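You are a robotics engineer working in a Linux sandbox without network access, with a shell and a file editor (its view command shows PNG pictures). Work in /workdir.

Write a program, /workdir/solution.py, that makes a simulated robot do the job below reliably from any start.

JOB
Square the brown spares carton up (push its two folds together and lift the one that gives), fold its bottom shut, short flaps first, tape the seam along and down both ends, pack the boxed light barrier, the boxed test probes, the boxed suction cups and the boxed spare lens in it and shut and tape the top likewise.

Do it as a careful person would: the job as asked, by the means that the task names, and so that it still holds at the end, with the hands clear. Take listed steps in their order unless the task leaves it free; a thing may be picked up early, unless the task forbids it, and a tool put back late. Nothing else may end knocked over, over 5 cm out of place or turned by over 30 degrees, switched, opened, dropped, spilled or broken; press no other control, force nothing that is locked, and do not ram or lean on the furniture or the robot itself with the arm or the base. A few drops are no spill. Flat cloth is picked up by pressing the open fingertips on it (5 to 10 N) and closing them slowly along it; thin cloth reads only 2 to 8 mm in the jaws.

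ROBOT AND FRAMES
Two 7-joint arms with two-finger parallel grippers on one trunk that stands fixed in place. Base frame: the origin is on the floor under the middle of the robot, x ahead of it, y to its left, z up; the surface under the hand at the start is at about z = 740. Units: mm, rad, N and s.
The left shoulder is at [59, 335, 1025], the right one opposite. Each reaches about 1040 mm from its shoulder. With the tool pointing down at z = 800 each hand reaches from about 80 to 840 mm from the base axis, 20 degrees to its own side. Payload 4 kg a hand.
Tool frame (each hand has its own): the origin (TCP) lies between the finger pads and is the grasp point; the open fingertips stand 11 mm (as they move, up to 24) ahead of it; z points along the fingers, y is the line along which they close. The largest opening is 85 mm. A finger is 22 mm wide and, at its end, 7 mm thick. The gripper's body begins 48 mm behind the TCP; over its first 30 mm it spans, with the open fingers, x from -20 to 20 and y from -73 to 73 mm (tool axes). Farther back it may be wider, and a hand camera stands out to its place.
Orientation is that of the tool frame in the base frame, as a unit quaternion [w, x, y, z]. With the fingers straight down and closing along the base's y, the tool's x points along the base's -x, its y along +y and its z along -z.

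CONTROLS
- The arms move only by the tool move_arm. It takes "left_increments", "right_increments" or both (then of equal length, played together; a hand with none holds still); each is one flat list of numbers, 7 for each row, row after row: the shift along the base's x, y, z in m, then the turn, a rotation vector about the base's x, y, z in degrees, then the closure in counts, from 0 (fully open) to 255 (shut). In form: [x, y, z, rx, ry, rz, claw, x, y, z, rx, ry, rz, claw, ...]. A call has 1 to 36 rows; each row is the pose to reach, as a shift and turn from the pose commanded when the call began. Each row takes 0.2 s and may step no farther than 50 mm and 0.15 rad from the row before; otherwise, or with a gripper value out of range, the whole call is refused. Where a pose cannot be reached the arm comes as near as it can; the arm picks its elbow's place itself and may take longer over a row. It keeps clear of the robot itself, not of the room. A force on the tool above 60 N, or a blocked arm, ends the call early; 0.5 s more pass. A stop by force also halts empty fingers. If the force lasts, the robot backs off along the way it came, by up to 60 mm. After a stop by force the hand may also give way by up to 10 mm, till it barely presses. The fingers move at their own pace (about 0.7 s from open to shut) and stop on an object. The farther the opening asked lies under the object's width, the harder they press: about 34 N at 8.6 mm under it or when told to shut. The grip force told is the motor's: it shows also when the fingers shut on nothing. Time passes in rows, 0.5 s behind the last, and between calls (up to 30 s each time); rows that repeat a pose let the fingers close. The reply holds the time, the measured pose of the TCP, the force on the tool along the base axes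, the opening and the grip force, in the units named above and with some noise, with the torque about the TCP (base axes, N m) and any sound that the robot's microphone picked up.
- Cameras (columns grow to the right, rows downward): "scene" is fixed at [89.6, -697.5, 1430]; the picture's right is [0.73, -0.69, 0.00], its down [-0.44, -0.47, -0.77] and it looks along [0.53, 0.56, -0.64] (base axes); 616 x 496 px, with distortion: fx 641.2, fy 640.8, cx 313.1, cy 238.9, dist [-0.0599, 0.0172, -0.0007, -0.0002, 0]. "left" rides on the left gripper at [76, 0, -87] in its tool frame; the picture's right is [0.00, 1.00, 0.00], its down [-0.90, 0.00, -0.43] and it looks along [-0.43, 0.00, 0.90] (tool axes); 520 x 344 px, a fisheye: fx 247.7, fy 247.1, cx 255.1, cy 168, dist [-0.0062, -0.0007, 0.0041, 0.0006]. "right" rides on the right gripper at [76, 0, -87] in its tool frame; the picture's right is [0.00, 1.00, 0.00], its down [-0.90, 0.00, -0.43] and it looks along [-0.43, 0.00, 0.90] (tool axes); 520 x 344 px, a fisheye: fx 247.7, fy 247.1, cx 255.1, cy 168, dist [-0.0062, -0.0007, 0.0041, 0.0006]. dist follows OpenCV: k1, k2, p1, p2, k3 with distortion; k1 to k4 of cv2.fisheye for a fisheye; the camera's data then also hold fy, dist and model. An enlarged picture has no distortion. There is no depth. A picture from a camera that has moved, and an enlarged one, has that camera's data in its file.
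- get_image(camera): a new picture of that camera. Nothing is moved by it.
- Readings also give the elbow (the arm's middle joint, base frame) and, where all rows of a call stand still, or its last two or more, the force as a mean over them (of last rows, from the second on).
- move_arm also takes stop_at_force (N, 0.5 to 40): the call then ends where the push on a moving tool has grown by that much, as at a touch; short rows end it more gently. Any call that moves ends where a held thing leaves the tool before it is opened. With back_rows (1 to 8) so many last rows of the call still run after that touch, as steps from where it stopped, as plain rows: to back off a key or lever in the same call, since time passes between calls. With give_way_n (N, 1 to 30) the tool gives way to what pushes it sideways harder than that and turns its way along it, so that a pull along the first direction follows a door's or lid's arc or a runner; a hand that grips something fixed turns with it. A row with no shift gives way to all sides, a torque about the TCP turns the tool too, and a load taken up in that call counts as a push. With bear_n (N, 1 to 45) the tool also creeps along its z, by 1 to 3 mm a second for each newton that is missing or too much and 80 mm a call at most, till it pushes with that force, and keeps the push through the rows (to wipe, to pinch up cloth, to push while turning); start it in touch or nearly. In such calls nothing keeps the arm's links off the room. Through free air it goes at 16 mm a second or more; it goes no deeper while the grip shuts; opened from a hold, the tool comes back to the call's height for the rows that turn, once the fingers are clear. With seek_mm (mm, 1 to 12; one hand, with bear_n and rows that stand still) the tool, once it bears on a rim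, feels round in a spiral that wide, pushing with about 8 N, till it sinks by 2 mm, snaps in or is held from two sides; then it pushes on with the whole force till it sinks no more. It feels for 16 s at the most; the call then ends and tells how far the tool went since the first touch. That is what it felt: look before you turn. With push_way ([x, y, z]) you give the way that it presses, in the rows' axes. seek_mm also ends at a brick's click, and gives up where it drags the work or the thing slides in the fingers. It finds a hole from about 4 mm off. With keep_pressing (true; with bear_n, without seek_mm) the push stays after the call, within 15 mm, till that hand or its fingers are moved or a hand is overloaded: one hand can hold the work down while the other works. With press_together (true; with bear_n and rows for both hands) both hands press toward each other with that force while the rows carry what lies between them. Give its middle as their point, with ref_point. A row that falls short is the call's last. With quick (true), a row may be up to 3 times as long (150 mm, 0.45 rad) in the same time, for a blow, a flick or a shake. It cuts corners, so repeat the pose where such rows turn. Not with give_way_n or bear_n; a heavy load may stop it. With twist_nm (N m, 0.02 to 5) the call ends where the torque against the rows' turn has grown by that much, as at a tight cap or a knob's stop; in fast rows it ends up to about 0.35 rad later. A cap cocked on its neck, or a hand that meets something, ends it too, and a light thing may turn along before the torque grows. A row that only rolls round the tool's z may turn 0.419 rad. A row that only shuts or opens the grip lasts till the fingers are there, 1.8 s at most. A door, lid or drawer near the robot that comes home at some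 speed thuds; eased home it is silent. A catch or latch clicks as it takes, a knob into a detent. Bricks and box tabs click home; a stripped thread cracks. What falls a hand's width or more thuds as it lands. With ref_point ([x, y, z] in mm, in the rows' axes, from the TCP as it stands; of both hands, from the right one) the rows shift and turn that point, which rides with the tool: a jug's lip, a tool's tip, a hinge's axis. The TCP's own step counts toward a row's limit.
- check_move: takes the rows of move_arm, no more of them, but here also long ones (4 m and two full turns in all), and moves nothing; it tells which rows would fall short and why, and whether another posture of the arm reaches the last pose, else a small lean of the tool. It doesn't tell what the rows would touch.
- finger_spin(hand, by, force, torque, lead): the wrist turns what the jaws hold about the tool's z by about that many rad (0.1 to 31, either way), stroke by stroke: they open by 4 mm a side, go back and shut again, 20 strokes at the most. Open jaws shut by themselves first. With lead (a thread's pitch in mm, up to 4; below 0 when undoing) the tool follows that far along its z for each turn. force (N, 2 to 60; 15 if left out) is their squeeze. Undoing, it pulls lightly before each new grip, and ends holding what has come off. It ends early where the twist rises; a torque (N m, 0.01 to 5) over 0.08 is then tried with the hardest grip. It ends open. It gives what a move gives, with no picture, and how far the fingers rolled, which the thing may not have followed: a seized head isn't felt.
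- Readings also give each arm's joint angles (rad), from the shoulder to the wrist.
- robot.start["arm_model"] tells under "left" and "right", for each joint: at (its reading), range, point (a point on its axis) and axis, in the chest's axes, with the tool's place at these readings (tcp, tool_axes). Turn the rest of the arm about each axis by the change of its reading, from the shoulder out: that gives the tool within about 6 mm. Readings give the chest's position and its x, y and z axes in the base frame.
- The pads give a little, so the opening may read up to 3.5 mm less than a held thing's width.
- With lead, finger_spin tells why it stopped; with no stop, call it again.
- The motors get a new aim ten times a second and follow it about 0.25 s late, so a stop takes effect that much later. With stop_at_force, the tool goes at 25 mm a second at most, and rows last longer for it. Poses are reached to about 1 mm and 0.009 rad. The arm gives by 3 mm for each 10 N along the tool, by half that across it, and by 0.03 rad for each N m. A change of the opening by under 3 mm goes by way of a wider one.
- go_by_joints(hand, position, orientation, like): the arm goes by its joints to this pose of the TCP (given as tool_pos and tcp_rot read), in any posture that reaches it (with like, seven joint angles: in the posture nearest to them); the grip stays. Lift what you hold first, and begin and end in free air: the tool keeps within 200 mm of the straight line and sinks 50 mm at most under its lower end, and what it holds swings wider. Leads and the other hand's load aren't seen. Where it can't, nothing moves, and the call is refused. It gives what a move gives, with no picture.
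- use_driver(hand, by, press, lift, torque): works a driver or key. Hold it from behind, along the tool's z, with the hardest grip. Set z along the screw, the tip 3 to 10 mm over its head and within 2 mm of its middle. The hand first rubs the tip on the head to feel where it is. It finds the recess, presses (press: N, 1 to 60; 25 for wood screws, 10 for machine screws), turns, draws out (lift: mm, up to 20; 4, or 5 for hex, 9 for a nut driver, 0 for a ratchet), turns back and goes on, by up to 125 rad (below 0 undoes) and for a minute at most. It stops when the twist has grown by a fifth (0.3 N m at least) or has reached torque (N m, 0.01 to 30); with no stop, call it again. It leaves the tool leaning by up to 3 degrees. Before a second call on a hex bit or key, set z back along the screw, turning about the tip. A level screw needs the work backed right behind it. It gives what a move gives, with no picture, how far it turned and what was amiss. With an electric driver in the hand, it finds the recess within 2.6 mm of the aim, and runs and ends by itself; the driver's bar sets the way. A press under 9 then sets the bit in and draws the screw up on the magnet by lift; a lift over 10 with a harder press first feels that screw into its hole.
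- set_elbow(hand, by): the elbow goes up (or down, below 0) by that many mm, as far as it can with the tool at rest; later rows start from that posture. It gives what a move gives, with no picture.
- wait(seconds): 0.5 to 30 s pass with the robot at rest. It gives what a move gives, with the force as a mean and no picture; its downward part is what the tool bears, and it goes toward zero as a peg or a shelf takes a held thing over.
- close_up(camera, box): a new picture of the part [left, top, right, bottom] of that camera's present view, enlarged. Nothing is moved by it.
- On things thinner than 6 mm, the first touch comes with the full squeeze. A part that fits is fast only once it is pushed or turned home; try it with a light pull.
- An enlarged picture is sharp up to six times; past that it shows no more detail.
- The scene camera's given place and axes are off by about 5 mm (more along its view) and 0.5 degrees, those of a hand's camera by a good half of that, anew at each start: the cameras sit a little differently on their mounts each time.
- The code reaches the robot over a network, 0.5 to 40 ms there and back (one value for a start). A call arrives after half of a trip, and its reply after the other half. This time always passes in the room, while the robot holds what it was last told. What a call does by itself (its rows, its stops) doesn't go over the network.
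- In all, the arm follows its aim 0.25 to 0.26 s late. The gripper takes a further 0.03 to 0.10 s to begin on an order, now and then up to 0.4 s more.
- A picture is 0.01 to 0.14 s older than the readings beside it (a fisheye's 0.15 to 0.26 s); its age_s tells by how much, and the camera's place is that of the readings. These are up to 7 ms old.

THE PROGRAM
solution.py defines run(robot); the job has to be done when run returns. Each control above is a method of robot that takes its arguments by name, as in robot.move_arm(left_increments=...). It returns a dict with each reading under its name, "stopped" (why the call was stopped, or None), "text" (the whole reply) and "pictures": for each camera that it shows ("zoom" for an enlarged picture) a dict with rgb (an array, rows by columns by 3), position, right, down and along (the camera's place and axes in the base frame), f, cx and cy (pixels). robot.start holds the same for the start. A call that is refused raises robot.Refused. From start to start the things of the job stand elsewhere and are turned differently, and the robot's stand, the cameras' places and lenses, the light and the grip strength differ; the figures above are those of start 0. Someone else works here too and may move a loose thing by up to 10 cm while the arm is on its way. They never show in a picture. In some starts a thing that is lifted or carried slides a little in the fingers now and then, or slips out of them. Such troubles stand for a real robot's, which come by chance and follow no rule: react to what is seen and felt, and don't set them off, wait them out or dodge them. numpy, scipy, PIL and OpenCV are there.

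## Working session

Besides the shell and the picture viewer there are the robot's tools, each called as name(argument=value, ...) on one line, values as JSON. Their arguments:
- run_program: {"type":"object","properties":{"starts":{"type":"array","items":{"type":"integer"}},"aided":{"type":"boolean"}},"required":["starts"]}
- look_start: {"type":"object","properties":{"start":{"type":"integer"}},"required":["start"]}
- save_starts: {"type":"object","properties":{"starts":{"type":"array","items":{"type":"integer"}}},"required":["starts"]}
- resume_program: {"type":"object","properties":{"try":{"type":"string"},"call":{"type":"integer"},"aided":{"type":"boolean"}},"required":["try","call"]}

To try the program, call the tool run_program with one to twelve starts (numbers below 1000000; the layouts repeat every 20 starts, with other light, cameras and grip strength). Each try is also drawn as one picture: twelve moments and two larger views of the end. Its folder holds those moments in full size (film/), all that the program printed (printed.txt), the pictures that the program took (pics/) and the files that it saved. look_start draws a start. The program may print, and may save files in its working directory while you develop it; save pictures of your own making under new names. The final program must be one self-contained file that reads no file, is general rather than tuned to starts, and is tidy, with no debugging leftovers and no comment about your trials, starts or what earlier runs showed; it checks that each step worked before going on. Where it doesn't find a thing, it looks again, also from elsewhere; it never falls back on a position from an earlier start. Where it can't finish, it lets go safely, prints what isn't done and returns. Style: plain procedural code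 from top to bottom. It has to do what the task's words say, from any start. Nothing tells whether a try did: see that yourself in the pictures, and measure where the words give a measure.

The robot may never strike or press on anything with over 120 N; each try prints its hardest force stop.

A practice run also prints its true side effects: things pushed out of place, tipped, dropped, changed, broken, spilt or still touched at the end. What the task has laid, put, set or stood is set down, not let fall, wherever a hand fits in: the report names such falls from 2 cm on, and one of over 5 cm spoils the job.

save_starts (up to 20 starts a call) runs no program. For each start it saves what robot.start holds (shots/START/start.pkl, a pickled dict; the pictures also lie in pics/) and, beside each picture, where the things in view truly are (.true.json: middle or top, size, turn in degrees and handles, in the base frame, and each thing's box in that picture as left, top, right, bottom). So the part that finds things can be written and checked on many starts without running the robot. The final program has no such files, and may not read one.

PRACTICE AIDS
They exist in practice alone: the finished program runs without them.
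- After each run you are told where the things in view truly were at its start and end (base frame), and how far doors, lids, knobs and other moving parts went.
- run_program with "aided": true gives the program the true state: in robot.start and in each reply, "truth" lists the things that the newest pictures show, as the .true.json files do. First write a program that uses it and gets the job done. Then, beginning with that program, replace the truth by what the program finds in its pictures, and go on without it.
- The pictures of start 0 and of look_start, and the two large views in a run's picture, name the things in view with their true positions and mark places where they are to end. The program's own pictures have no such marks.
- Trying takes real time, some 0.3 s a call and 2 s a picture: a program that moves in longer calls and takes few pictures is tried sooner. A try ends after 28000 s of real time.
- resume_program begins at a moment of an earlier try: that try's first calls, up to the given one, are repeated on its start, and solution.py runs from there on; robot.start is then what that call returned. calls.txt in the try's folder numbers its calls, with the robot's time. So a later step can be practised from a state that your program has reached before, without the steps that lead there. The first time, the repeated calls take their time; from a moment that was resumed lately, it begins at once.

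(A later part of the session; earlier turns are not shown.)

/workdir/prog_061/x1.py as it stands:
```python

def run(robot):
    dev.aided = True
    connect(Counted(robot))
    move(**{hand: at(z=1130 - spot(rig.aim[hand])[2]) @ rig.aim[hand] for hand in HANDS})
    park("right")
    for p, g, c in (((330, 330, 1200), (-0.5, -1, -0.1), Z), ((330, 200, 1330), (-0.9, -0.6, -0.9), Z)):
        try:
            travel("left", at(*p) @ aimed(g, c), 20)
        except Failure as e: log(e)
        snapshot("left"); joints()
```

```bash
cd /workdir; wc -l prog/*.py; cat mk.sh; cat prog/a_core.py
```

```text
  386 prog/a_core.py
  271 prog/b_vision.py
  917 prog/c_steps.py
   38 prog/x1.py
   15 prog/x2.py
  115 prog/z_dev.py
 1742 total
#!/bin/bash
# usage: mk.sh file...   -> concatenates prog/ files into solution.py
cd /workdir/prog; cat "$@" > ../solution.py; python3 -m py_compile ../solution.py
"""Squares the brown spares carton up, tapes its bottom, packs four boxes and tapes its top.

Poses are 4 x 4 matrices in mm. A carton's frame has its origin in the middle of the walls,
y along the seam (to the robot's left), x away from the robot and z up.
"""

from contextlib import suppress
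from types import SimpleNamespace

import cv2
import numpy as np
from scipy.optimize import minimize
from scipy.spatial.transform import Rotation

X, Y, Z = np.eye(3)
BASE = np.eye(4)
HANDS = ("left", "right")
TABLE = 740.0

rig = SimpleNamespace(robot=None, reply=None, aim={}, claw={}, held={}, camera_error={}, sounds=[])


class Failure(Exception):
    """A step did not work."""


class OutOfReach(Failure):
    """An arm can't take a pose."""


class Slipped(Failure):
    """A held thing has left the fingers."""


# ---------------------------------------------------------------- geometry

def unit(vector):
    vector = np.asarray(vector, float)
    return vector / np.linalg.norm(vector)


def sin(degrees):
    return np.sin(np.radians(degrees))


def cos(degrees):
    return np.cos(np.radians(degrees))


def at(x=0.0, y=0.0, z=0.0):
    pose = np.eye(4)
    pose[:3, 3] = x, y, z
    return pose


def rotated(rotation):
    pose = np.eye(4)
    pose[:3, :3] = rotation
    return pose


def turn(axis, degrees):
    return rotated(cv2.Rodrigues(unit(axis) * np.radians(degrees))[0])


def aimed(fingers, camera):
    """The tool's orientation with the fingers along one direction, the camera toward another."""
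    z = unit(fingers)
    x = unit(camera - z * np.dot(camera, z))
    return rotated(np.c_[x, np.cross(z, x), z])


def spot(pose):
    return pose[:3, 3].copy()


def heading(pose):
    return np.degrees(np.arctan2(pose[1, 0], pose[0, 0]))


def apart(first, second):
    return np.linalg.norm(spot(first) - spot(second))


def wrapped(degrees, period=360):
    return (degrees + period / 2) % period - period / 2


def placed(pose, points):
    return np.asarray(points, float) @ pose[:3, :3].T + pose[:3, 3]


def rotation_between(first, second):
    return Rotation.from_matrix(second[:3, :3] @ first[:3, :3].T).as_rotvec()


def blend(first, second, share):
    rotation = Rotation.from_rotvec(share * rotation_between(first, second)).as_matrix()
    return at(*(spot(first) + share * (spot(second) - spot(first)))) @ rotated(rotation @ first[:3, :3])


def sweep(first, last, step):
    return np.linspace(first, last, int(np.ceil(abs(last - first) / step)) + 1)


# ---------------------------------------------------------------- the arms

def measured(hand):
    w, x, y, z = rig.reply[hand + "_tcp_rot"]
    return at(*rig.reply[hand + "_tool_pos"]) @ rotated(Rotation.from_quat([x, y, z, w]).as_matrix())


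def force(hand):
    return np.array(rig.reply[hand + "_wrist_force"])


def opening(hand):
    return rig.reply[hand + "_grip_width"]


def set_opening(hand, width):
    """The fingers go to this width (mm) during the hand's next move."""
    rig.claw[hand] = int(np.clip(round(3 * (85 - width)), 0, 255))


def take_reply(reply):
    rig.reply = reply
    for line in reply["text"].splitlines():
        if line.startswith("heard:"):
            rig.sounds += [sound.strip() for sound in line[6:].split(",")]


def connect(robot):
    rig.robot, rig.reply, rig.held, rig.sounds = robot, robot.start, {}, []
    for hand in HANDS:
        rig.aim[hand], rig.camera_error[hand] = measured(hand), np.zeros(3)
        set_opening(hand, opening(hand))


def hold(hand, thing):
    """From now on every move checks that the thing is still in the fingers."""
    rig.held[hand], thing.width = thing, opening(hand)


def check_hold():
    for hand, thing in list(rig.held.items()):
        if opening(hand) < thing.width - 5:
            del rig.held[hand]
            thing.fallen = True
            state('SLIPPED', 'scene'); log('   ', thing.name, spot(measured(hand)))  #dev
            raise Slipped(f"the {thing.name} has slipped out of the fingers")


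def rows_between(first, second, step, swing):
    """Rows (a pose for each hand) that lead from one set of poses to another."""
    count = 1
    for hand in second:
        angle = np.linalg.norm(rotation_between(first[hand], second[hand]))
        count = max(count, int(np.ceil(max(apart(first[hand], second[hand]) / step, angle / swing) - 1e-6)))
    return [{hand: blend(first[hand], second[hand], k / count) for hand in second}
            for k in range(1, count + 1)]


def send_rows(rows, options):
    """Plays up to 36 rows and returns how many of them were reached."""
    increments = {}
    for hand in rows[0]:
        start = rig.aim[hand]
        increments[hand + "_increments"] = [
            float(value) for row in rows
            for value in (*(spot(row[hand]) - spot(start)) / 1000,
                          *np.degrees(rotation_between(start, row[hand])), rig.claw[hand])]
    take_reply(rig.robot.move_arm(**increments, **options))
    stop = rig.reply["stopped"] or "".join(
        line for line in rig.reply["text"].splitlines() if "out of reach" in line)
    played = int(stop.split("row ")[1].split()[0].strip(":,")) if "row " in stop else len(rows)
    rig.aim.update(rows[played - 1])
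    for hand in HANDS:
        if rig.reply["stopped"] or f"{hand} hand out of reach" in stop:
            rig.aim[hand] = measured(hand)
    if stop: log('   stop:', stop[:170], 'F', force('left'), force('right'))  #dev
    check_hold()
    return played - bool(stop), stop


def move(left=None, right=None, frame=BASE, step=45.0, swing=0.14, touch=None):
    """Moves the hands together through poses given in a frame.

    step is the length of a row in mm, one for all poses or one for each. With touch (N) the
    move ends where the hand meets that force; whether it did is returned.
    """
    paths = {hand: np.reshape(poses, (-1, 4, 4))
             for hand, poses in zip(HANDS, (left, right)) if poses is not None}
    count = max(len(path) for path in paths.values())
    rows, last = [], rig.aim
    for index, length in enumerate(np.broadcast_to(step, count)):
        goal = {hand: frame @ path[min(index, len(path) - 1)] for hand, path in paths.items()}
        rows += rows_between(last, goal, length, swing)
        last = goal
    setbacks, before = 0, dict(rig.aim)
    while rows:
        reached, stop = send_rows(rows[:36], {"stop_at_force": touch} if touch else {})
        rows = rows[reached:]
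        if "as much as was asked" in stop:
            return True
        if stop:
            setbacks += 1
            if setbacks > 2 or not ("left the tool" in stop or "out of reach" in stop):
                raise (OutOfReach if "out of reach" in stop else Failure)(stop)
            if rig.reply["stopped"]:
                rows = [before | row for row in rows]
            rows = rows_between(rig.aim, rows[0], 45.0, 0.14) + rows[1:]
    return False


def move_one(hand, poses, **options):
    return move(**{hand: poses}, **options)


def loosen(*hands):
    """Opens fingers a little during their next move, so that what they press on does not count as held."""
    for hand in hands:
        rig.claw[hand] = max(rig.claw[hand] - 12, 0)


def grip(hand, width):
    set_opening(hand, width)
    move_one(hand, rig.aim[hand])


def release(hand, width):
    rig.held.pop(hand, None)
    grip(hand, width)


def press(hand, way, wanted, softness, unloaded):
    """Shifts a hand along a way until it pushes with the wanted force, and returns the shift.

    softness is in mm for each N; unloaded is the force reading in free air.
    """
    start = rig.aim[hand]
    for _ in range(7):
        missing = wanted + (force(hand) - unloaded) @ way
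        log('   press', hand, round(missing, 1), force(hand))  #dev
        if abs(missing) < 0.25 * wanted:
            return at(*(spot(rig.aim[hand]) - spot(start)))
        move_one(hand, [at(*way * np.clip(missing * softness, -4, 4)) @ rig.aim[hand]] * 3)
    raise Failure(f"the {hand} hand finds nothing to press on")


SHOULDER = np.array([60, 335.4, 1024.9])
UPPER_ARM, FOREARM, HAND = 421.0, 314.0, 309.0
JOINT_LIMITS = np.radians([170, 120, 170, 142, 170, 114, 170])


def side_of(hand):
    return 1 if hand == "left" else -1


def from_shoulder(hand, pose):
    """Where the wrist is, seen from the shoulder."""
    return placed(pose, (0, 0, -HAND)) - SHOULDER * (1, side_of(hand), 1)


def elbow_place(hand, pose, swing):
    """Where the elbow is, seen from the shoulder, when it is swung outward from its highest place by an angle."""
    wrist = from_shoulder(hand, pose)
    span, way = np.linalg.norm(wrist), unit(wrist)
    along = (span ** 2 + UPPER_ARM ** 2 - FOREARM ** 2) / (2 * span)
    across = placed(turn(way, -side_of(hand) * swing), unit(Z - way * way[2]))
    return along * way + np.sqrt(max(UPPER_ARM ** 2 - along ** 2, 1)) * across


def swing_elbow(hand, swing):
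    """Raises or lowers the elbow to a swing with the hand at rest; an elbow that points inward is only raised."""
    for _ in range(3):
        before, elbow = measured(hand), rig.reply[hand + "_elbow"] - SHOULDER * (1, side_of(hand), 1)
        outward = elbow @ (elbow_place(hand, before, 90) - elbow_place(hand, before, -90)) > 0
        rise = (elbow_place(hand, before, swing * outward) - elbow)[2]
        if abs(rise) < 12:
            break
        take_reply(rig.robot.set_elbow(hand=hand, by=float(np.clip(rise, -400, 400))))
        if apart(measured(hand), before) > 2:
            rig.aim[hand] = measured(hand) @ np.linalg.inv(before) @ rig.aim[hand]
        check_hold()
        joints('elbow %d by %d moved %.1f' % (swing, rise, apart(measured(hand), before)))  #dev


def posture(hand, pose, swing=0):
    """The plain joint angles for a pose and a swing of the elbow."""
    side, wrist, elbow = side_of(hand), from_shoulder(hand, pose), elbow_place(hand, pose, swing)
    frame, angles = Rotation.identity(), []
    for link in (elbow, wrist - elbow):
        x, y, z = frame.inv().apply(unit(link))
        ahead = -1 if not angles and link[:2] @ wrist[:2] < 0 else 1
        angles += [np.arctan2(ahead * y, ahead * x), ahead * np.arccos(z)]
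        frame = frame * Rotation.from_euler("ZY", angles[-2:])
    angles += list((frame.inv() * Rotation.from_matrix((pose @ turn(Z, 180))[:3, :3])).as_euler("ZYZ"))
    return np.array(angles) * (-side, 1, side, 1, side, 1, side)


def strain(hand, pose, swing=0):
    """How near a pose takes an arm to one of its limits: 1 at the limit."""
    return max(*np.abs(posture(hand, pose, swing)) / JOINT_LIMITS, np.linalg.norm(from_shoulder(hand, pose)) / 728)


def go_by_joints(hand, pose, angles):
    """Returns whether the arm found a way to the pose."""
    x, y, z, w = Rotation.from_matrix(pose[:3, :3]).as_quat()
    try:
        take_reply(rig.robot.go_by_joints(hand=hand, position=spot(pose).tolist(), orientation=[w, x, y, z],
                                          like=angles.tolist()))
    except rig.robot.Refused as why:
        log('   REFUSED', hand, np.degrees(angles).round(), why); joints()  #dev
        return False
    dev_travel(hand, angles)  #dev
    stop = rig.reply["stopped"]
    rig.aim.update({hand: measured(hand) for hand in HANDS} if stop else {hand: pose})
    if stop: log('   stop:', stop[:170])  #dev
    check_hold()
    if stop and "left the tool" not in stop:
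        raise Failure(stop)
    return not stop


def travel(hand, pose, swing=0):
    """Takes a hand through free air by the arm's joints, so that the arm ends in a plain posture."""
    swings = sorted(swing + np.array([0, 15, -15, 30, -30]), key=lambda swing: max(strain(hand, pose, swing), 1))
    if not any(go_by_joints(hand, pose, posture(hand, pose, swing)) for swing in swings[:3]):
        move_one(hand, pose)


def wrist_bend(hand, pose):
    """The least angle between the forearm and the fingers that a pose allows."""
    wrist = from_shoulder(hand, pose)
    span = np.linalg.norm(wrist)
    at_wrist = np.arccos(np.clip((span ** 2 + FOREARM ** 2 - UPPER_ARM ** 2) / (2 * span * FOREARM), -1, 1))
    return np.degrees(np.arccos(wrist @ pose[:3, 2] / span) - at_wrist)


def within_reach(hand, pose):
    """The pose, shifted on its level if the arm would have to stretch, fold or bend too far."""
    wrist = from_shoulder(hand, pose)
    nearest, farthest = np.sqrt(np.maximum(np.array([275, 722]) ** 2 - wrist[2] ** 2, 1))
    radius = np.hypot(*wrist[:2])
    for allowed in sweep(np.clip(radius, nearest, farthest), nearest, 8):
        shifted = at(*wrist[:2] * (allowed / radius - 1)) @ pose
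        if wrist_bend(hand, shifted) < 107:
            break
    return shifted


def aloft(hand, pose):
    """The pose, lifted to where the hand clears everything on the table."""
    return within_reach(hand, at(z=max(1040 - spot(pose)[2], 0)) @ pose)


def fly(left=None, right=None):
    """Takes the hands up, across and down to their goals."""
    goals = {hand: pose for hand, pose in zip(HANDS, (left, right)) if pose is not None}
    far = [hand for hand, goal in goals.items()
           if apart(rig.aim[hand], goal) > 30 or np.linalg.norm(rotation_between(rig.aim[hand], goal)) > 0.5]
    if any(spot(rig.aim[hand])[2] < 1030 for hand in far):
        move(**{hand: aloft(hand, rig.aim[hand]) for hand in far})
    for hand in far:
        travel(hand, aloft(hand, goals[hand]))
    if any(not np.allclose(rig.aim[hand], goal, atol=1e-3) or abs(85 - rig.claw[hand] / 3 - opening(hand)) > 12
           for hand, goal in goals.items()):
        move(**goals)


PARKING = {"left": at(430, 280, 1120) @ aimed(-Z, Y), "right": at(430, -520, 1120) @ aimed(-Z, X)}


def park(*hands):
    """Takes hands out of the way."""
    fly(**{hand: PARKING[hand] for hand in hands})


def back_off(*hands):
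    """Draws hands back from whatever they touch."""
    for hand in hands:
        if hand not in rig.held:
            set_opening(hand, max(opening(hand) + 4, 30))
    with suppress(OutOfReach):
        move(**{hand: [rig.aim[hand], at(z=15) @ rig.aim[hand] @ at(z=-40)] for hand in hands}, step=10)
```

```bash
cd /workdir; cat prog/x1.py; cat prog/z_dev.py
```

```text
def roller_now(carton):
    G = measured('right') @ np.linalg.inv(bench.gun.grasp)
    return placed(np.linalg.inv(carton) @ G, ROLLER)
def bear(hand, poses, frame, way, wanted, step):
    rows, last = [], rig.aim
    for pose in poses:
        rows += rows_between(last, {hand: frame @ pose}, step, 0.14); last = rows[-1]
    _, stop = send_rows(rows, {"bear_n": wanted, "push_way": way.tolist()})
    #, [l for l in rig.reply['text'].splitlines() if not any(k in l for k in ('joint', 'elbow', 'rot', 'chest', 'left_', 'moment'))])
    shift = at(*way * ((spot(measured(hand)) - spot(rig.aim[hand])) @ way + 0.2 * wanted))
    if not stop: rig.aim[hand] = shift @ rig.aim[hand]
    log('   shift', spot(shift), 'is', roller_now(C0), 'F', force('left'), force('right'))
    return shift

def truly():
    rig.robot.get_image(camera='scene')
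    g = dev.truth['red tape gun']; c = dev.truth['brown spares carton']
    C = at(*c['centre'][:2], TABLE + UPRIGHT) @ turn(Z, c['yaw'] + 90) @ at(-71.5)
    G = measured('right') @ np.linalg.inv(bench.gun.grasp)
    log('   truly carton', spot(C) - spot(C0), heading(C) - heading(C0), 'gun', g['yaw'], g['tilt'], 'believed %.1f %.1f' % (heading(G), np.degrees(np.arccos(G[2, 2]))), placed(np.linalg.inv(G), g['centre']), 'roller', roller_now(C))
def run(robot):
    global C0
    restore(robot, '062_start113', 370)
    v = variant(2)
    carton = C0 = bench.carton.pose @ at(z=UPRIGHT)
    truly()
    path = [at(y=8 * sin(slope) ** 2) @ round_edge(1, slope, -30 - slope / 4, 8 - slope / 30) for slope in sweep(0, 90, 10)]
    carton, path = carton @ at(y=8), [at(y=-8) @ pose for pose in path]
    if v == 0:
        move(right=path + [on_wall(1, 40, -53)] * 3, frame=carton, step=5)
    else:
        for part in (path[:1], path[1:3], path[3:5], path[5:] + [on_wall(1, 40, -53)] * 3):
            roll(carton, part, step=5); state('part'); truly()
            rig.robot.close_up(camera='scene', box=[200, 150, 400, 310])
    state('edge')
    carton = bear('right', [on_wall(1, 40, -53)] * 5 + [on_wall(1, 20, -53)], carton, -carton[:3, 1], 7, 4) @ carton
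    state('down'); truly()
    rig.robot.close_up(camera='scene', box=[200, 150, 400, 310])


import os, pickle, glob, builtins, time
from PIL import Image
np.set_printoptions(precision=1, suppress=True, linewidth=220)
_log = open('log.txt', 'w'); _calls = open('calls.pkl', 'wb')
dev = SimpleNamespace(n=0, truth={}, fresh=[], pics=True, heard=0, end='b', fits=[], npic=2)
def log(*a): builtins.print(*a, file=_log, flush=True)
class Counted:
    def __init__(s, r): s.r = r; s.Refused = r.Refused; s.start = r.start
    def __getattr__(s, k):
        def f(**kw):
            dev.n += 1
            before = bench_state()
            r = getattr(s.r, k)(**kw)
            pickle.dump((dev.n, k, kw, {a: b for a, b in r.items() if a not in ('pictures',)}, before), _calls); _calls.flush()
            if r.get('truth') and k == 'get_image':
                dev.fresh = r['truth']; dev.truth.update({t['name']: t for t in r['truth']})
            return r
        return f
def ab(n): return ''.join(w[0] for w in n[20:].replace(' flap', '').split())
def state(tag, cam=None):
    s = ''
    if cam: rig.robot.get_image(camera=cam)
    if dev.aided and tag in dev.tags:
        if cam != 'scene': rig.robot.get_image(camera='scene')
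        c = dev.truth.get('brown spares carton') or {}
        s = '%s %s %s %s' % ([int(v) for v in c.get('centre', [])], c.get('yaw'), c.get('tilt'), ' '.join(sorted('%s=%.0f' % (ab(t['name']), t['now']) for t in dev.fresh if 'now' in t and 'carton' in t['name'] and abs(t['now']) > 2 and ab(t['name']) not in ('bw', 'rw'))))
    else: dev.fresh = []
    snd = rig.sounds[dev.heard:]; dev.heard = len(rig.sounds)
    log('%-9s t%.0f #%d' % (tag, rig.reply['clock'], dev.n), s, 'F', force('left'), force('right'), 'w %.0f %.0f' % (opening('left'), opening('right')), {k: snd.count(k) for k in set(snd)} or '')
dev.tags = ('45', '95', 'shorts', '52', 'held', 'free', 'FAILED')
def joints(tag=''):
    log('   q', tag, *[np.degrees(rig.reply[h + '_joint angles']).round().astype(int) for h in HANDS])
def expect(**least):
    for t in dev.fresh:
        k = ab(t['name'])
        if 'now' in t and k[1:] == dev.end and t['now'] < least.get(k[0], -99): log('   UNEXPECTED', k, t['now'])
def dev_fit(thing, found, view):
    s = ''; t = dev.truth.get({'tape gun': 'red tape gun', 'carton': 'brown spares carton'}.get(thing.name, thing.name))
    if t and view is not None and not any(f['name'] == t['name'] for f in dev.fresh): t = None
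    if t:
        c, yaw, per = np.array(t['centre'][:2]), t['yaw'], 90
        if thing.name == 'carton':
            th = dev.truth.get('brown spares carton left wall', {'now': 90})['now']; P = found.pose
            yaw = heading(P) + wrapped(yaw - heading(P), 90); M = at(*c, 0) @ turn(Z, yaw)
            if t['tilt'] < 45: cands = [placed(M, (0, s_ * 70 * cos(th), 0))[:2] for s_ in (1, -1)]
            else: cands = [placed(M, (s_ * 71.5, -70 * cos(th), 0))[:2] for s_ in (1, -1)]
            c = min(cands, key=lambda p: np.linalg.norm(p - spot(P)[:2])); s = ' th %.0f' % th
        s = 'err %s %.1f' % (spot(found.pose)[:2] - c, wrapped(heading(found.pose) - yaw, per)) + s
    log('   fit t%.0f %s' % (rig.reply['clock'], thing.name[-9:]), spot(found.pose)[:2].round(), '%.1f' % heading(found.pose), np.array(found.form) if len(found.form) else '', 'q%.2f' % found.quality, s)
    if view is not None:
        dev.fits.append(dict(name=thing.name, given=list(view.picture['position']), position=view.position, parts=thing.shape(*found.form), pose=found.pose, guess=thing.pose, q=found.quality, colour=thing.colour))
        pickle.dump(dev.fits, open('fits.pkl', 'wb'))
def dev_map(area):
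    o = np.zeros(area.shape + (3,), np.uint8); o[bench.free > 0] = 0, 110, 120; o[area > 0] += np.uint8([90, 0, 0])
    for t in (*bench.boxes, bench.gun): o[footprint(t) > 0] = dict(blue=(0, 0, 255), yellow=(255, 255, 0), green=(0, 255, 0), white=(255, 255, 255), red=(255, 0, 0))[t.colour]
    Image.fromarray(o.transpose(1, 0, 2)[::-1, ::-1]).save('map.png')
def variant(n):
    import fcntl
    with open('/workdir/variant.cnt', 'r+') as f:
        fcntl.flock(f, fcntl.LOCK_EX); k = int(f.read() or 0); f.seek(0); f.write(str(k + 1)); f.truncate()
    log('VARIANT', k % n); return k % n
def dev_travel(hand, angles):
    off = np.degrees(np.array(rig.reply[hand + '_joint angles']) - angles)
    if np.abs(off).max() > 20: joints('OFF LIKE %s %s' % (hand, off.round()))
def dev_gun():
    g = [t for t in dev.fresh if t['name'] == 'red tape gun']
    if g:
        G = measured('right') @ np.linalg.inv(GUN_GRASP); c = placed(np.linalg.inv(G), g[0]['centre'])
        log('   gun truly', c, 'by tilt %.1f by yaw %.1f' % ((g[0]['tilt'] - np.degrees(np.arccos(G[2, 2]))) / cos(42), wrapped(heading(G) - g[0]['yaw']) / sin(42)))
_run = run
def run(robot):
    dev.aided = bool(robot.start.get('truth')); dev.truth = {t['name']: t for t in robot.start.get('truth') or []}
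    _run(Counted(robot))
def load_calls(p):
    o = []; f = open(p + '/calls.pkl', 'rb')
    try:
        while 1: o.append(pickle.load(f))
    except EOFError: return o
def pose_in(r, h):
    w, x, y, z = r[h + '_tcp_rot']; return at(*r[h + '_tool_pos']) @ rotated(Rotation.from_quat([x, y, z, w]).as_matrix())
def aims_of(C):
    aim, claw, out = {}, {}, {}
    for n, k, kw, r, *rest in C:
        if rest: aim = dict(rest[0]['aim']); claw = dict(rest[0]['claw'])
        if k == 'move_arm':
            stop = r['stopped'] or ''.join(l for l in r['text'].splitlines() if 'out of reach' in l)
            for h in HANDS:
                inc = kw.get(h + '_increments')
                if inc:
                    R = np.reshape(inc, (-1, 7)); row = R[(int(stop.split('row ')[1].split()[0].strip(':,')) if 'row ' in stop else len(R)) - 1]; claw[h] = int(row[6])
                    if h in aim: aim[h] = at(*spot(aim[h]) + row[:3] * 1000) @ rotated(Rotation.from_rotvec(np.radians(row[3:6])).as_matrix() @ aim[h][:3, :3])
                if h not in aim or r['stopped'] or h + ' hand out of reach' in stop: aim[h] = pose_in(r, h)
        elif k == 'go_by_joints':
            w, x, y, z = kw['orientation']; aim[kw['hand']] = at(*kw['position']) @ rotated(Rotation.from_quat([x, y, z, w]).as_matrix())
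        out[n] = dict(aim), dict(claw)
    return out
def bench_state():
    b = {k: v for k, v in vars(bench).items() if k not in ('boxes', 'gun', 'carton', 'held', 'free', 'region')}
    things = [*getattr(bench, 'boxes', []), *[getattr(bench, k) for k in ('gun', 'carton') if hasattr(bench, k)]]
    if hasattr(bench, 'free') and not os.path.exists('maps.pkl'): pickle.dump((bench.free, bench.region), open('maps.pkl', 'wb'))
    return dict(aim=dict(rig.aim), claw=dict(rig.claw), err=dict(rig.camera_error), bench=b, things={t.name: {k: v for k, v in vars(t).items() if k != 'shape'} for t in things}, held={h: t.name for h, t in rig.held.items()})
def restore(robot, run, call):
    """the program's state as it was just before call + 1"""
    p = '/workdir/runs/' + run; C = load_calls(p); dev.aided = bool(robot.start.get('truth'))
    connect(Counted(robot)); dev.n = call; list_things()
    nxt = [c for c in C if c[0] == call + 1][0]
    if len(nxt) > 4:
        s = nxt[4]; rig.aim.update(s['aim']); rig.camera_error.update(s['err']); vars(bench).update(s['bench'])
        rig.claw.update(aims_of(C)[call][1]); bench.free, bench.region = pickle.load(open(p + '/maps.pkl', 'rb'))
        for t in (*bench.boxes, bench.gun, bench.carton):
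            vars(t).update(s['things'][t.name]); rig.held.update({h: t for h, name in s['held'].items() if name == t.name})
    else:
        a, c = aims_of(C)[call]; rig.aim.update(a); rig.claw.update(c)
```

```bash
cd /workdir; sed -n 1,480p prog/c_steps.py
```

```text
# ---------------------------------------------------------------- the bench and the plan

bench = SimpleNamespace()

UPSIDE_DOWN, UPRIGHT, ON_SIDE = 121.5, 54.0, 73.0


def new_box(name, colour, size, along, lean, offset):
    """A box, its place along the carton's seam and how it is held."""
    box = SimpleNamespace(name="boxed " + name, colour=colour, size=size, form=(), pose=BASE,
                          along=along, lean=lean, offset=offset, fallen=False)
    box.shape = lambda: [block(*box.size)]
    return box


def footprint(thing):
    return filled([placed(thing.pose, part) for part in thing.shape(*thing.form)])


def list_things():
    bench.boxes = [new_box("light barrier", "blue", (90, 46, 32), -47, 25, 14),
                   new_box("test probes", "yellow", (70, 42, 26), 42, 0, -12),
                   new_box("suction cups", "green", (80, 40, 34), -47, 25, 14),
                   new_box("spare lens", "white", (66, 48, 40), 42, 0, -12)]
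    bench.gun = SimpleNamespace(name="tape gun", colour="red", shape=tape_gun, form=(), pose=BASE, fallen=False)
    bench.carton = SimpleNamespace(name="carton", colour="brown", shape=flat_carton, form=(), pose=BASE, fallen=False)


def find_things():
    views = [view_of(hand, rig.reply["pictures"][hand]) for hand in HANDS]
    move(**{hand: at(z=1130 - spot(rig.aim[hand])[2]) @ rig.aim[hand] for hand in HANDS})
    views += survey(HANDS)
    free = grown(grown(np.max([from_above(view, ["table"], TABLE)[0] for view in views], axis=0) > 0.5, -2), 2)
    _, labels, stats, _ = cv2.connectedComponentsWithStats(free)
    free = labels == 1 + stats[1:, cv2.CC_STAT_AREA].argmax()
    bench.region = filled([map_points(free)])
    for thing in (bench.gun, bench.carton, *bench.boxes):
        seek(views, thing)
        dev_fit(thing, SimpleNamespace(pose=thing.pose, form=(), quality=9), None)  #dev
    calibrate("right", bench.gun)
    movable = filled([placed(bench.gun.pose, part) for part in GUN_OUTLINE])
    for thing in (bench.carton, *bench.boxes):
        movable |= footprint(thing)
    bench.free = grown(grown(free | (grown(movable, 6) & bench.region), 2), -2)
    calibrate("left", min(bench.boxes, key=lambda box: apart(box.pose, at(430, 150, TABLE))))
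    park("left")
    look_at_flat()
    plan_places()


def look_at_flat():
    """Finds the flat carton, its frame turned so that the printed wall, over the fold that gives, is on the right."""
    carton = bench.carton
    set_opening("right", 85)
    view = locate("right", carton, lambda pose: eye(spot(pose), 380 + 140 * abs(sin(heading(pose))), X))
    left, right = [share_of(view, "print", block(60, 110, 10, y=y), carton.pose) for y in (70, -70)]
    log('   print', round(left, 3), round(right, 3))  #dev
    carton.pose = carton.pose @ turn(Z, 180 * (left > right))


def plan_places():
    """Chooses where the carton is turned flat, squared up, tipped and taped, clear of the gun and of what stands behind."""
    gun_side = spot(bench.gun.pose)[1] + 69
    square_y, work_y = max(gun_side + 295, -190), max(gun_side + 200, -190)
    taken = map_points(bench.free == 0)
    behind = taken[(taken[:, 0] > 560) & (taken[:, 1] > square_y - 240) & (taken[:, 1] < square_y + 100)]
    bench.depth = behind[:, 0].min()
    bench.turning = at(min(bench.depth - 225, 470), max(gun_side + 225, square_y - 70), TABLE)
    bench.squaring = at(min(bench.depth - 140, 470), square_y - 70, TABLE)
    bench.tipping = at(482, work_y, TABLE)
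    bench.taping = at(450, work_y, TABLE) @ turn(Z, 10)
    log('   plan', bench.depth, *[spot(p)[:2] for p in (bench.turning, bench.squaring, bench.taping)])  #dev


def slides():
    """The poses through which the flat carton is slid to the place where it is squared up."""
    yaw = heading(bench.carton.pose)
    if abs(yaw) < 25:
        return [bench.carton.pose, bench.squaring]
    return [bench.carton.pose, *[bench.turning @ turn(Z, angle) for angle in sweep(yaw, 0, 45)], bench.squaring]


def work_area():
    """The map of where the carton and the hands come down to the height of the boxes."""
    poses = slides()
    outlines = [np.r_[placed(blend(first, second, share), block(280, 380, 0))]
                for first, second in zip(poses[1:], poses[2:]) for share in (0, 0.25, 0.5, 0.75)]
    outlines += [np.r_[placed(poses[0], block(236, 332, 0)), placed(poses[1], block(280, 380, 0))],
                 placed(bench.squaring, block(280, 440, 0, y=20)), placed(bench.squaring, block(60, 330, 0, y=165)),
                 placed(bench.tipping, block(290, 340, 0)), placed(bench.taping, block(290, 346, 0))]
    return filled(outlines)


# ---------------------------------------------------------------- the boxes

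HAND_OUTLINE = np.array([(97, 0, -82), (97, 0, -115), (-53, 0, -82), (-53, 0, -122), (0, 73, -60), (0, -73, -60),
                         (77, 48, -140), (77, -48, -140), (-40, 0, -160)])


def box_grasp(box):
    """The left tool's pose in a box's frame; the camera is toward the frame's -x."""
    return at(box.offset, 0, box.size[2] + 3) @ aimed((-sin(box.lean), 0, -cos(box.lean)), -X)


def handier_end(box, pose):
    """Of a box's two like frames, the one from which the left hand takes it more easily."""
    def trouble(pose):
        tool = pose @ box_grasp(box)
        outline = placed(tool, HAND_OUTLINE)
        in_carton = (np.abs(placed(np.linalg.inv(bench.carton.pose), outline))[:, :2] < (88, 118)).all(axis=1).any()
        effort = max(strain("left", at(z=lift) @ tool) for lift in (0, 50))
        return (2 * effort + 3 * (effort > 1) + 2 * (outline[:, 0].max() > bench.depth + 30)
                + 5 * (in_carton and bench.carton.shape is not flat_carton))
    return min((pose, pose @ turn(Z, 180)), key=trouble)


def find_fallen(box):
    """Finds where a box has landed, and on which of its faces."""
    long, middle, short = sorted(box.size, reverse=True)
    box.size = long, middle, short
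    seek(survey(["left"]), box)
    go_to_look(left=eye(spot(box.pose) + 40 * Z, 260, -Y))
    view = snapshot("left")
    seek([view], box)
    fits = {size: max((fit(view, box.colour, lambda: [block(*size)], box.pose @ turn(Z, yaw)) for yaw in (0, 45, 90, 135)),
                      key=lambda found: found.score)
            for size in ((long, middle, short), (long, short, middle), (middle, short, long))}
    log('   fallen', {size: (round(found.score), round(found.quality, 2)) for size, found in fits.items()})  #dev
    box.size = max(fits, key=lambda size: fits[size].score)
    box.pose, box.fallen = fits[box.size].pose, False


def take_box(box):
    """Picks a box up with the left hand."""
    for _ in range(4):
        set_opening("left", 85)
        if box.fallen:
            find_fallen(box)
        locate("left", box, lambda pose: at(z=95) @ handier_end(box, pose) @ box_grasp(box))
        grasp = min((pose @ box_grasp(box) for pose in (box.pose, box.pose @ turn(Z, 180))),
                    key=lambda tool: np.linalg.norm(rotation_between(rig.aim["left"], tool)))
        box.pose = grasp @ np.linalg.inv(box_grasp(box))
        set_opening("left", box.size[1] + 18)
        move(at(z=32) @ grasp, step=25)
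        move(grasp, step=5, touch=6)
        if apart(rig.aim["left"], grasp) < 7:
            grip("left", box.size[1] - 10)
            state('gripped')  #dev
            if abs(opening("left") - box.size[1] + 1) < 4:
                hold("left", box)
                move(at(z=50) @ grasp, step=17)
                state('lifted')  #dev
                return
        box.fallen = True
        release("left", box.size[1] + 18)
        move(at(z=95) @ grasp, step=25)
    raise Failure(f"the {box.name} can't be picked up")


def free_place(box, avoided):
    """The nearest place on the table with room for a box and the fingers round it."""
    taken = (bench.free == 0) | (avoided > 0)
    for other in bench.boxes:
        if other is not box:
            taken |= footprint(other) > 0
    room = cv2.distanceTransform(np.uint8(~taken), cv2.DIST_L2, 5)[~taken] * CELL
    points = map_points(~taken)
    cost = np.linalg.norm(points - spot(box.pose)[:2], axis=1) + 30 * np.maximum(box.size[0] / 2 + 22 - room, 0)
    for index in cost.argsort():
        for yaw in (0, 20, -20, 40, -40):
            place = at(*points[index], TABLE) @ turn(Z, heading(box.pose) + yaw)
            if all(strain("left", at(z=lift) @ place @ box_grasp(box)) < 0.97 for lift in (0, 50)):
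                log('   room', room[index], points[index], yaw)  #dev
                return place
    raise Failure(f"there is no room for the {box.name}")


def put_box_down(box, place):
    goal = place @ box_grasp(box)
    if spot(rig.aim["left"])[2] > 900:
        fly(within_reach("left", at(z=90) @ goal))
    move([within_reach("left", at(z=max(spot(goal)[2] + 90 - spot(pose)[2], 0)) @ pose)
          for pose in (rig.aim["left"], goal)] + [at(z=28) @ goal], step=35)
    move(at(z=-6) @ goal, step=5, touch=4)
    box.pose = place
    release("left", box.size[1] + 9)
    move([at(z=40) @ goal, within_reach("left", at(z=95) @ goal)], step=[15, 45])
    state('put down')  #dev


def clear_work_area():
    area = work_area()
    for box in bench.boxes * 3:
        if box.fallen:
            find_fallen(box)
        if (grown(footprint(box), 1) & area).any():
            park("right")
            with suppress(Slipped):
                take_box(box)
                put_box_down(box, free_place(box, area))
    dev_map(area)  #dev


# ---------------------------------------------------------------- squaring the carton up

def slide(start, goal):
    """Presses on the flat carton with both hands and slides it from one pose to another."""
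    between = at(*spot(start)) @ turn(Z, -wrapped(heading(goal) - heading(start)) / 2)
    pads = {"left": at(0, 95, 7) @ aimed((0, -sin(30), -cos(30)), -Y) @ at(11, 0, -20),
            "right": at(0, -95, 10) @ aimed(-Z, X) @ at(z=-20)}
    for hand in HANDS:
        set_opening(hand, 50)
    above = {hand: at(z=25) @ between @ pad for hand, pad in pads.items()}
    if all(apart(rig.aim[hand], above[hand]) < 100 for hand in HANDS):
        move(**above, step=30)
    else:
        fly(**above)
    paths = {}
    for hand, pad in pads.items():
        path = [blend(start, goal, share) @ np.linalg.inv(start) @ between @ pad for share in sweep(0, 1, 0.1)]
        paths[hand] = path + [at(z=27) @ path[-1]]
    move(**paths, step=[7] + [22] * 10 + [9])


def bring_carton():
    for _ in range(4):
        clear_work_area()
        if spot(rig.aim["left"])[1] < 200:
            park("left")
        planned = bench.carton.pose
        look_at_flat()
        if apart(bench.carton.pose, bench.squaring) < 12 and abs(heading(bench.carton.pose)) < 4:
            return
        if apart(bench.carton.pose, planned) < 10:
            poses = slides()
            for start, goal in zip(poses, poses[1:]):
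                slide(start, goal)
            bench.carton.pose = bench.squaring
    raise Failure("the flat carton does not slide")


def left_on_fold(angle, squeeze):
    """The left fingers' sides against the left fold, leaning away as the carton rises to an angle."""
    lean = np.clip(0.68 * (angle - 45), 5, 34)
    return (at(0, 100 - squeeze + min(angle / 30, 3), 2 + 11 * sin(lean)) @ turn(X, -lean)
            @ at(0, 11, 20) @ aimed(-Z, Y))


def rising_fold(angle, radius=140.0):
    return np.array([0, -100 - radius * cos(angle), 3 + radius * sin(angle)])


def right_on_fold(angle, squeeze):
    """The right fingers' sides against the rising fold; toward the end one finger comes over the roof."""
    depth = np.interp(angle, [0, 45], [7, 10])
    tip = rising_fold(angle) + (-27.5, squeeze - min(angle / 20, 3), -depth)
    return (at(*tip) @ turn(Z, np.interp(angle, [70, 95], [0, 45]))
            @ turn(X, -np.interp(angle, [25, 45], [8, 0]))
            @ turn(Y, -np.interp(angle, [45, 70], [0, 24])) @ aimed(-Z, -Y) @ at(11, -27.5, -20))


def open_carton(flat, squeeze):
    """Pushes the folds together, lifts the right one and bends the carton past square so that it stays."""
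    def both_on_folds(stages):
        move([left_on_fold(*stage) for stage in stages], [right_on_fold(*stage) for stage in stages], floor)

    floor = flat @ at(0, 70, 0)
    left, right = left_on_fold(2.4, -15), right_on_fold(2.4, -15)
    for hand in HANDS:
        set_opening(hand, 47)
    fly(floor @ at(z=130) @ left, floor @ at(z=130) @ right)
    move([at(z=15) @ left, left], [at(z=15) @ right, right], floor, step=[45, 8])

    stages = [(2.4, reach) for reach in (*np.linspace(-8, squeeze, 7), squeeze, squeeze, squeeze)]
    angles = np.r_[sweep(2.4, 6, 0.9)[1:], sweep(6, 12, 1.5)[1:], sweep(12, 45, 3)[1:]]
    stages += zip(angles, np.interp(angles, [6, 12, 25, 45], [squeeze, 14, 5, 1.5]))
    both_on_folds(stages)
    state('45')  #dev
    loosen(*HANDS)
    if (force("left") - force("right")) @ flat[:3, 1] / 2 > 13:
        both_on_folds([(angle, -3) for angle in (25, 12, 2.4)] + [(2.4, -15)])
        return False
    both_on_folds([(angle, np.interp(angle, [45, 92], [1.5, 0])) for angle in sweep(45, 95, 3)[1:]])
    state('95')  #dev

    left, right = left_on_fold(95, 0), right_on_fold(95, 0)
    stages = [(95, 5), (95, 11), (95, 17)] + [(95, 19)] * 3
    stages += [(angle, np.interp(angle, [110, 134], [19, 14])) for angle in sweep(95, 134, 4.5)]
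    stages += [(angle, np.interp(angle, [80, 100, 134], [5, 10, 14])) for angle in sweep(134, 80, 6)]
    path = [at(*(rising_fold(angle) - rising_fold(95) - depth * Z)) @ right for angle, depth in stages]
    path += [at(0, -15, 15) @ path[-1], at(0, -90, 150) @ path[-1]]
    away = [left] * 4 + [at(0, 25, 20) @ left] + [at(0, 25 + 25 * k, 20 + 34 * k) @ left for k in range(1, 6)]
    loosen(*HANDS)
    move(away, path, floor)
    return True


def square_up():
    carton = bench.carton
    for squeeze in (27, 29, 29):
        bring_carton()
        if open_carton(carton.pose, squeeze):
            break
    else:
        raise Failure("the carton does not open")
    carton.pose, carton.shape, carton.form = carton.pose @ at(0, 54, 0), lying_carton, (77,)
    set_opening("left", 85)
    locate("left", carton, lambda pose: pose @ eye((0, 0, 70), 390, Y, (0, -sin(30), -cos(30))))
    if not 55 < carton.form[0] < 110:
        raise Failure("the carton does not stay open")
    lying = carton.pose @ at(z=3 + 70 * sin(carton.form[0]))
    tipped, standing = [place @ at(z=UPSIDE_DOWN) for place in (bench.tipping, bench.taping)]
    reach_for_ends(lying)
    carry(lying, tipped, (12, 0, 12), tip=90)
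    carry(tipped, standing, (0, 0, 10), skew=6)
    leave_ends(standing)
    carton.pose = bench.taping


# ---------------------------------------------------------------- turning the carton over

def on_end_walls(poses, tilt, gap, skew=0.0):
    """Both hands' paths with the fingertips a gap away from the short walls.

    tilt turns the hands about the seam's direction; skew turns each with its wall about the vertical.
    """
    return [[pose @ turn(Y, tilt) @ at(0, side * (103 + gap), 0) @ turn(Z, skew)
             @ aimed((0, -side, -1), side * Y) @ at(11, 0, -20) for pose in poses] for side in (1, -1)]


def reach_for_ends(carton):
    """Brings the hands to both ends of the carton, with the elbows where the wrists can tip it."""
    fly(*[path[0] for path in on_end_walls([at(z=1030 - spot(carton)[2]) @ carton], 0, 50)])
    for hand, swing in zip(HANDS, (-18, -3)):
        travel(hand, rig.aim[hand], swing)
        set_opening(hand, 41)
    move(*on_end_walls([at(z=35) @ carton], 0, 35))


def leave_ends(carton):
    move(*on_end_walls([at(z=50) @ carton, at(z=1050 - spot(carton)[2]) @ carton], 0, 45))


def carry(carton, goal, grasp, tip=0, skew=0.0):
    """Takes the carton between the hands and sets it down elsewhere, tipped away from the robot.

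    carton and goal are upright frames in its middle before and after; grasp is the point
    between the hands, in the first of them.
    """
    def hands(poses, gap, skew=0.0):
        return on_end_walls([pose @ at(*grasp) for pose in poses], -tip / 2, gap, skew)

    def check_squeeze():
        if (force("left") - force("right")) @ carton[:3, 1] / 2 < 5:
            raise Failure("the carton is not between the hands")

    for hand in HANDS:
        set_opening(hand, 41)
    move(*[near + shut for near, shut in zip(hands([carton], 22), hands([carton], -10))], step=[45, 5])
    state('squeezed')  #dev
    check_squeeze()
    height = 900 if tip else spot(carton)[2] + 10
    lifted, over = [at(z=height - spot(pose)[2]) @ pose for pose in (carton, goal)]
    path = [lifted] + [blend(lifted, over, share) @ turn(Y, tip * share) for share in sweep(0, 1, 1 / 12 if tip else 0.2)[1:]]
    steps = [20] + [45] * (len(path) - 1) + [20, 5]
    path += [at(z=lift) @ goal @ turn(Y, tip) for lift in (8, -2)]
    loosen(*HANDS)
    move(*hands(path, -10, skew), step=steps)
    state('down')  #dev
    check_squeeze()
    loosen(*HANDS)
    move(*hands(path[-1:], 22, skew), step=6)


def look_down_on_carton(height):
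    """Finds the standing carton, whose top is at a height over the table, with the right hand's camera."""
    carton = bench.carton
    carton.shape, carton.form = standing_carton(height), (90,)
    set_opening("right", 85)
    return locate("right", carton, lambda pose: pose @ eye(height * Z, 235, X))


def turn_over():
    carton = bench.carton
    look_down_on_carton(UPSIDE_DOWN + LID)
    upside_down, on_side, upright = [bench.tipping @ at(z=middle) for middle in (UPSIDE_DOWN, ON_SIDE, UPRIGHT)]
    reach_for_ends(carton.pose @ at(z=UPSIDE_DOWN))
    carry(carton.pose @ at(z=UPSIDE_DOWN), upside_down, (0, 0, 0))
    carry(upside_down, on_side, (-20, 0, 0), tip=90)
    leave_ends(on_side)
    reach_for_ends(on_side)
    carry(on_side, upright, (-26, 0, 15), tip=90)
    carry(upright, bench.taping @ at(z=UPRIGHT), (0, 0, 26))
    leave_ends(bench.taping @ at(z=UPRIGHT))
    carton.pose = bench.taping


# ---------------------------------------------------------------- packing

def look_into_carton():
    carton = bench.carton
    carton.shape, carton.form = standing_carton(UPRIGHT + 121), (90,)
    set_opening("left", 85)
    return locate("left", carton, lambda pose: pose @ eye((UPRIGHT + 121) * Z, 280, -Y, (0, -0.05, -1)))


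def place_in_carton(box):
    """The boxes go into two stacks on the seam."""
    below = bench.boxes[:bench.boxes.index(box)]
    floor = 7.5 + sum(other.size[2] for other in below if other.along == box.along)
    return bench.carton.pose @ at(0, box.along, floor) @ turn(Z, 90)


def lower_into_carton(box):
    """Sets the held box down in the carton; if it would stand out over the rim, it is lifted out again."""
    place = place_in_carton(box)
    goal, floor = place @ box_grasp(box), spot(place)[2] - TABLE
    inward = at(*bench.carton.pose[:3, 1] * (16 if box.lean else 0))
    entry = at(z=UPRIGHT + 145 - floor) @ inward @ goal
    fly(entry)
    state('entry')  #dev
    move([at(z=30) @ inward @ goal, at(z=14) @ goal, at(z=-floor) @ goal], step=5, touch=4)
    short = spot(rig.aim["left"])[2] - spot(goal)[2]
    log('   short', round(short, 1))  #dev
    state('set')  #dev
    if floor + short + box.size[2] < UPRIGHT + 44:
        release("left", box.size[1] + 9)
    move([at(z=25) @ rig.aim["left"], at(z=15) @ entry], step=[8, 20])


def pack_box(box):
    for _ in range(5):
        with suppress(Slipped):
            take_box(box)
            lower_into_carton(box)
            if rig.held:
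                put_box_down(box, box.pose)
        view = look_into_carton()
        log('   share', share_of(view, box.colour, block(*box.size), place_in_carton(box)), share_of(view, box.colour, block(130, 190, 40), bench.carton.pose))  #dev
        state('packed')  #dev
        if share_of(view, box.colour, block(130, 190, 40), bench.carton.pose) > 0.05:
            return
        box.fallen = True
    raise Failure(f"the {box.name} does not go in")


def pack():
    park("right")
    look_into_carton()
    for box in bench.boxes:
        pack_box(box)
    park("left")


# ---------------------------------------------------------------- folding the flaps

LID = 53.5


def short_flap(side, angle):
    """A frame on a short flap's hinge: z along the flap, y toward the robot's left while it stands."""
    return at(0, side * 100, 46.5) @ turn(X, side * angle)


def long_flap(side, angle):
    """A frame on the hinge of the far (side 1) or near (side -1) long flap: z along the flap."""
    return at(side * 70, 0, 50.5) @ turn(Y, -side * angle)


def from_left(tilt):
    return aimed((0, -sin(tilt), -cos(tilt)), Y)


def left_on_short(angle, gap=0.0):
    edge = 11 * np.clip((angle + 5) / 20, 0, 1)
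    radius = min(53, 40 / max(sin(angle), 0.1))
    return at(*placed(short_flap(1, angle), (-12, 3 + gap, radius))) @ from_left(70) @ at(-edge, 0, -19)
```

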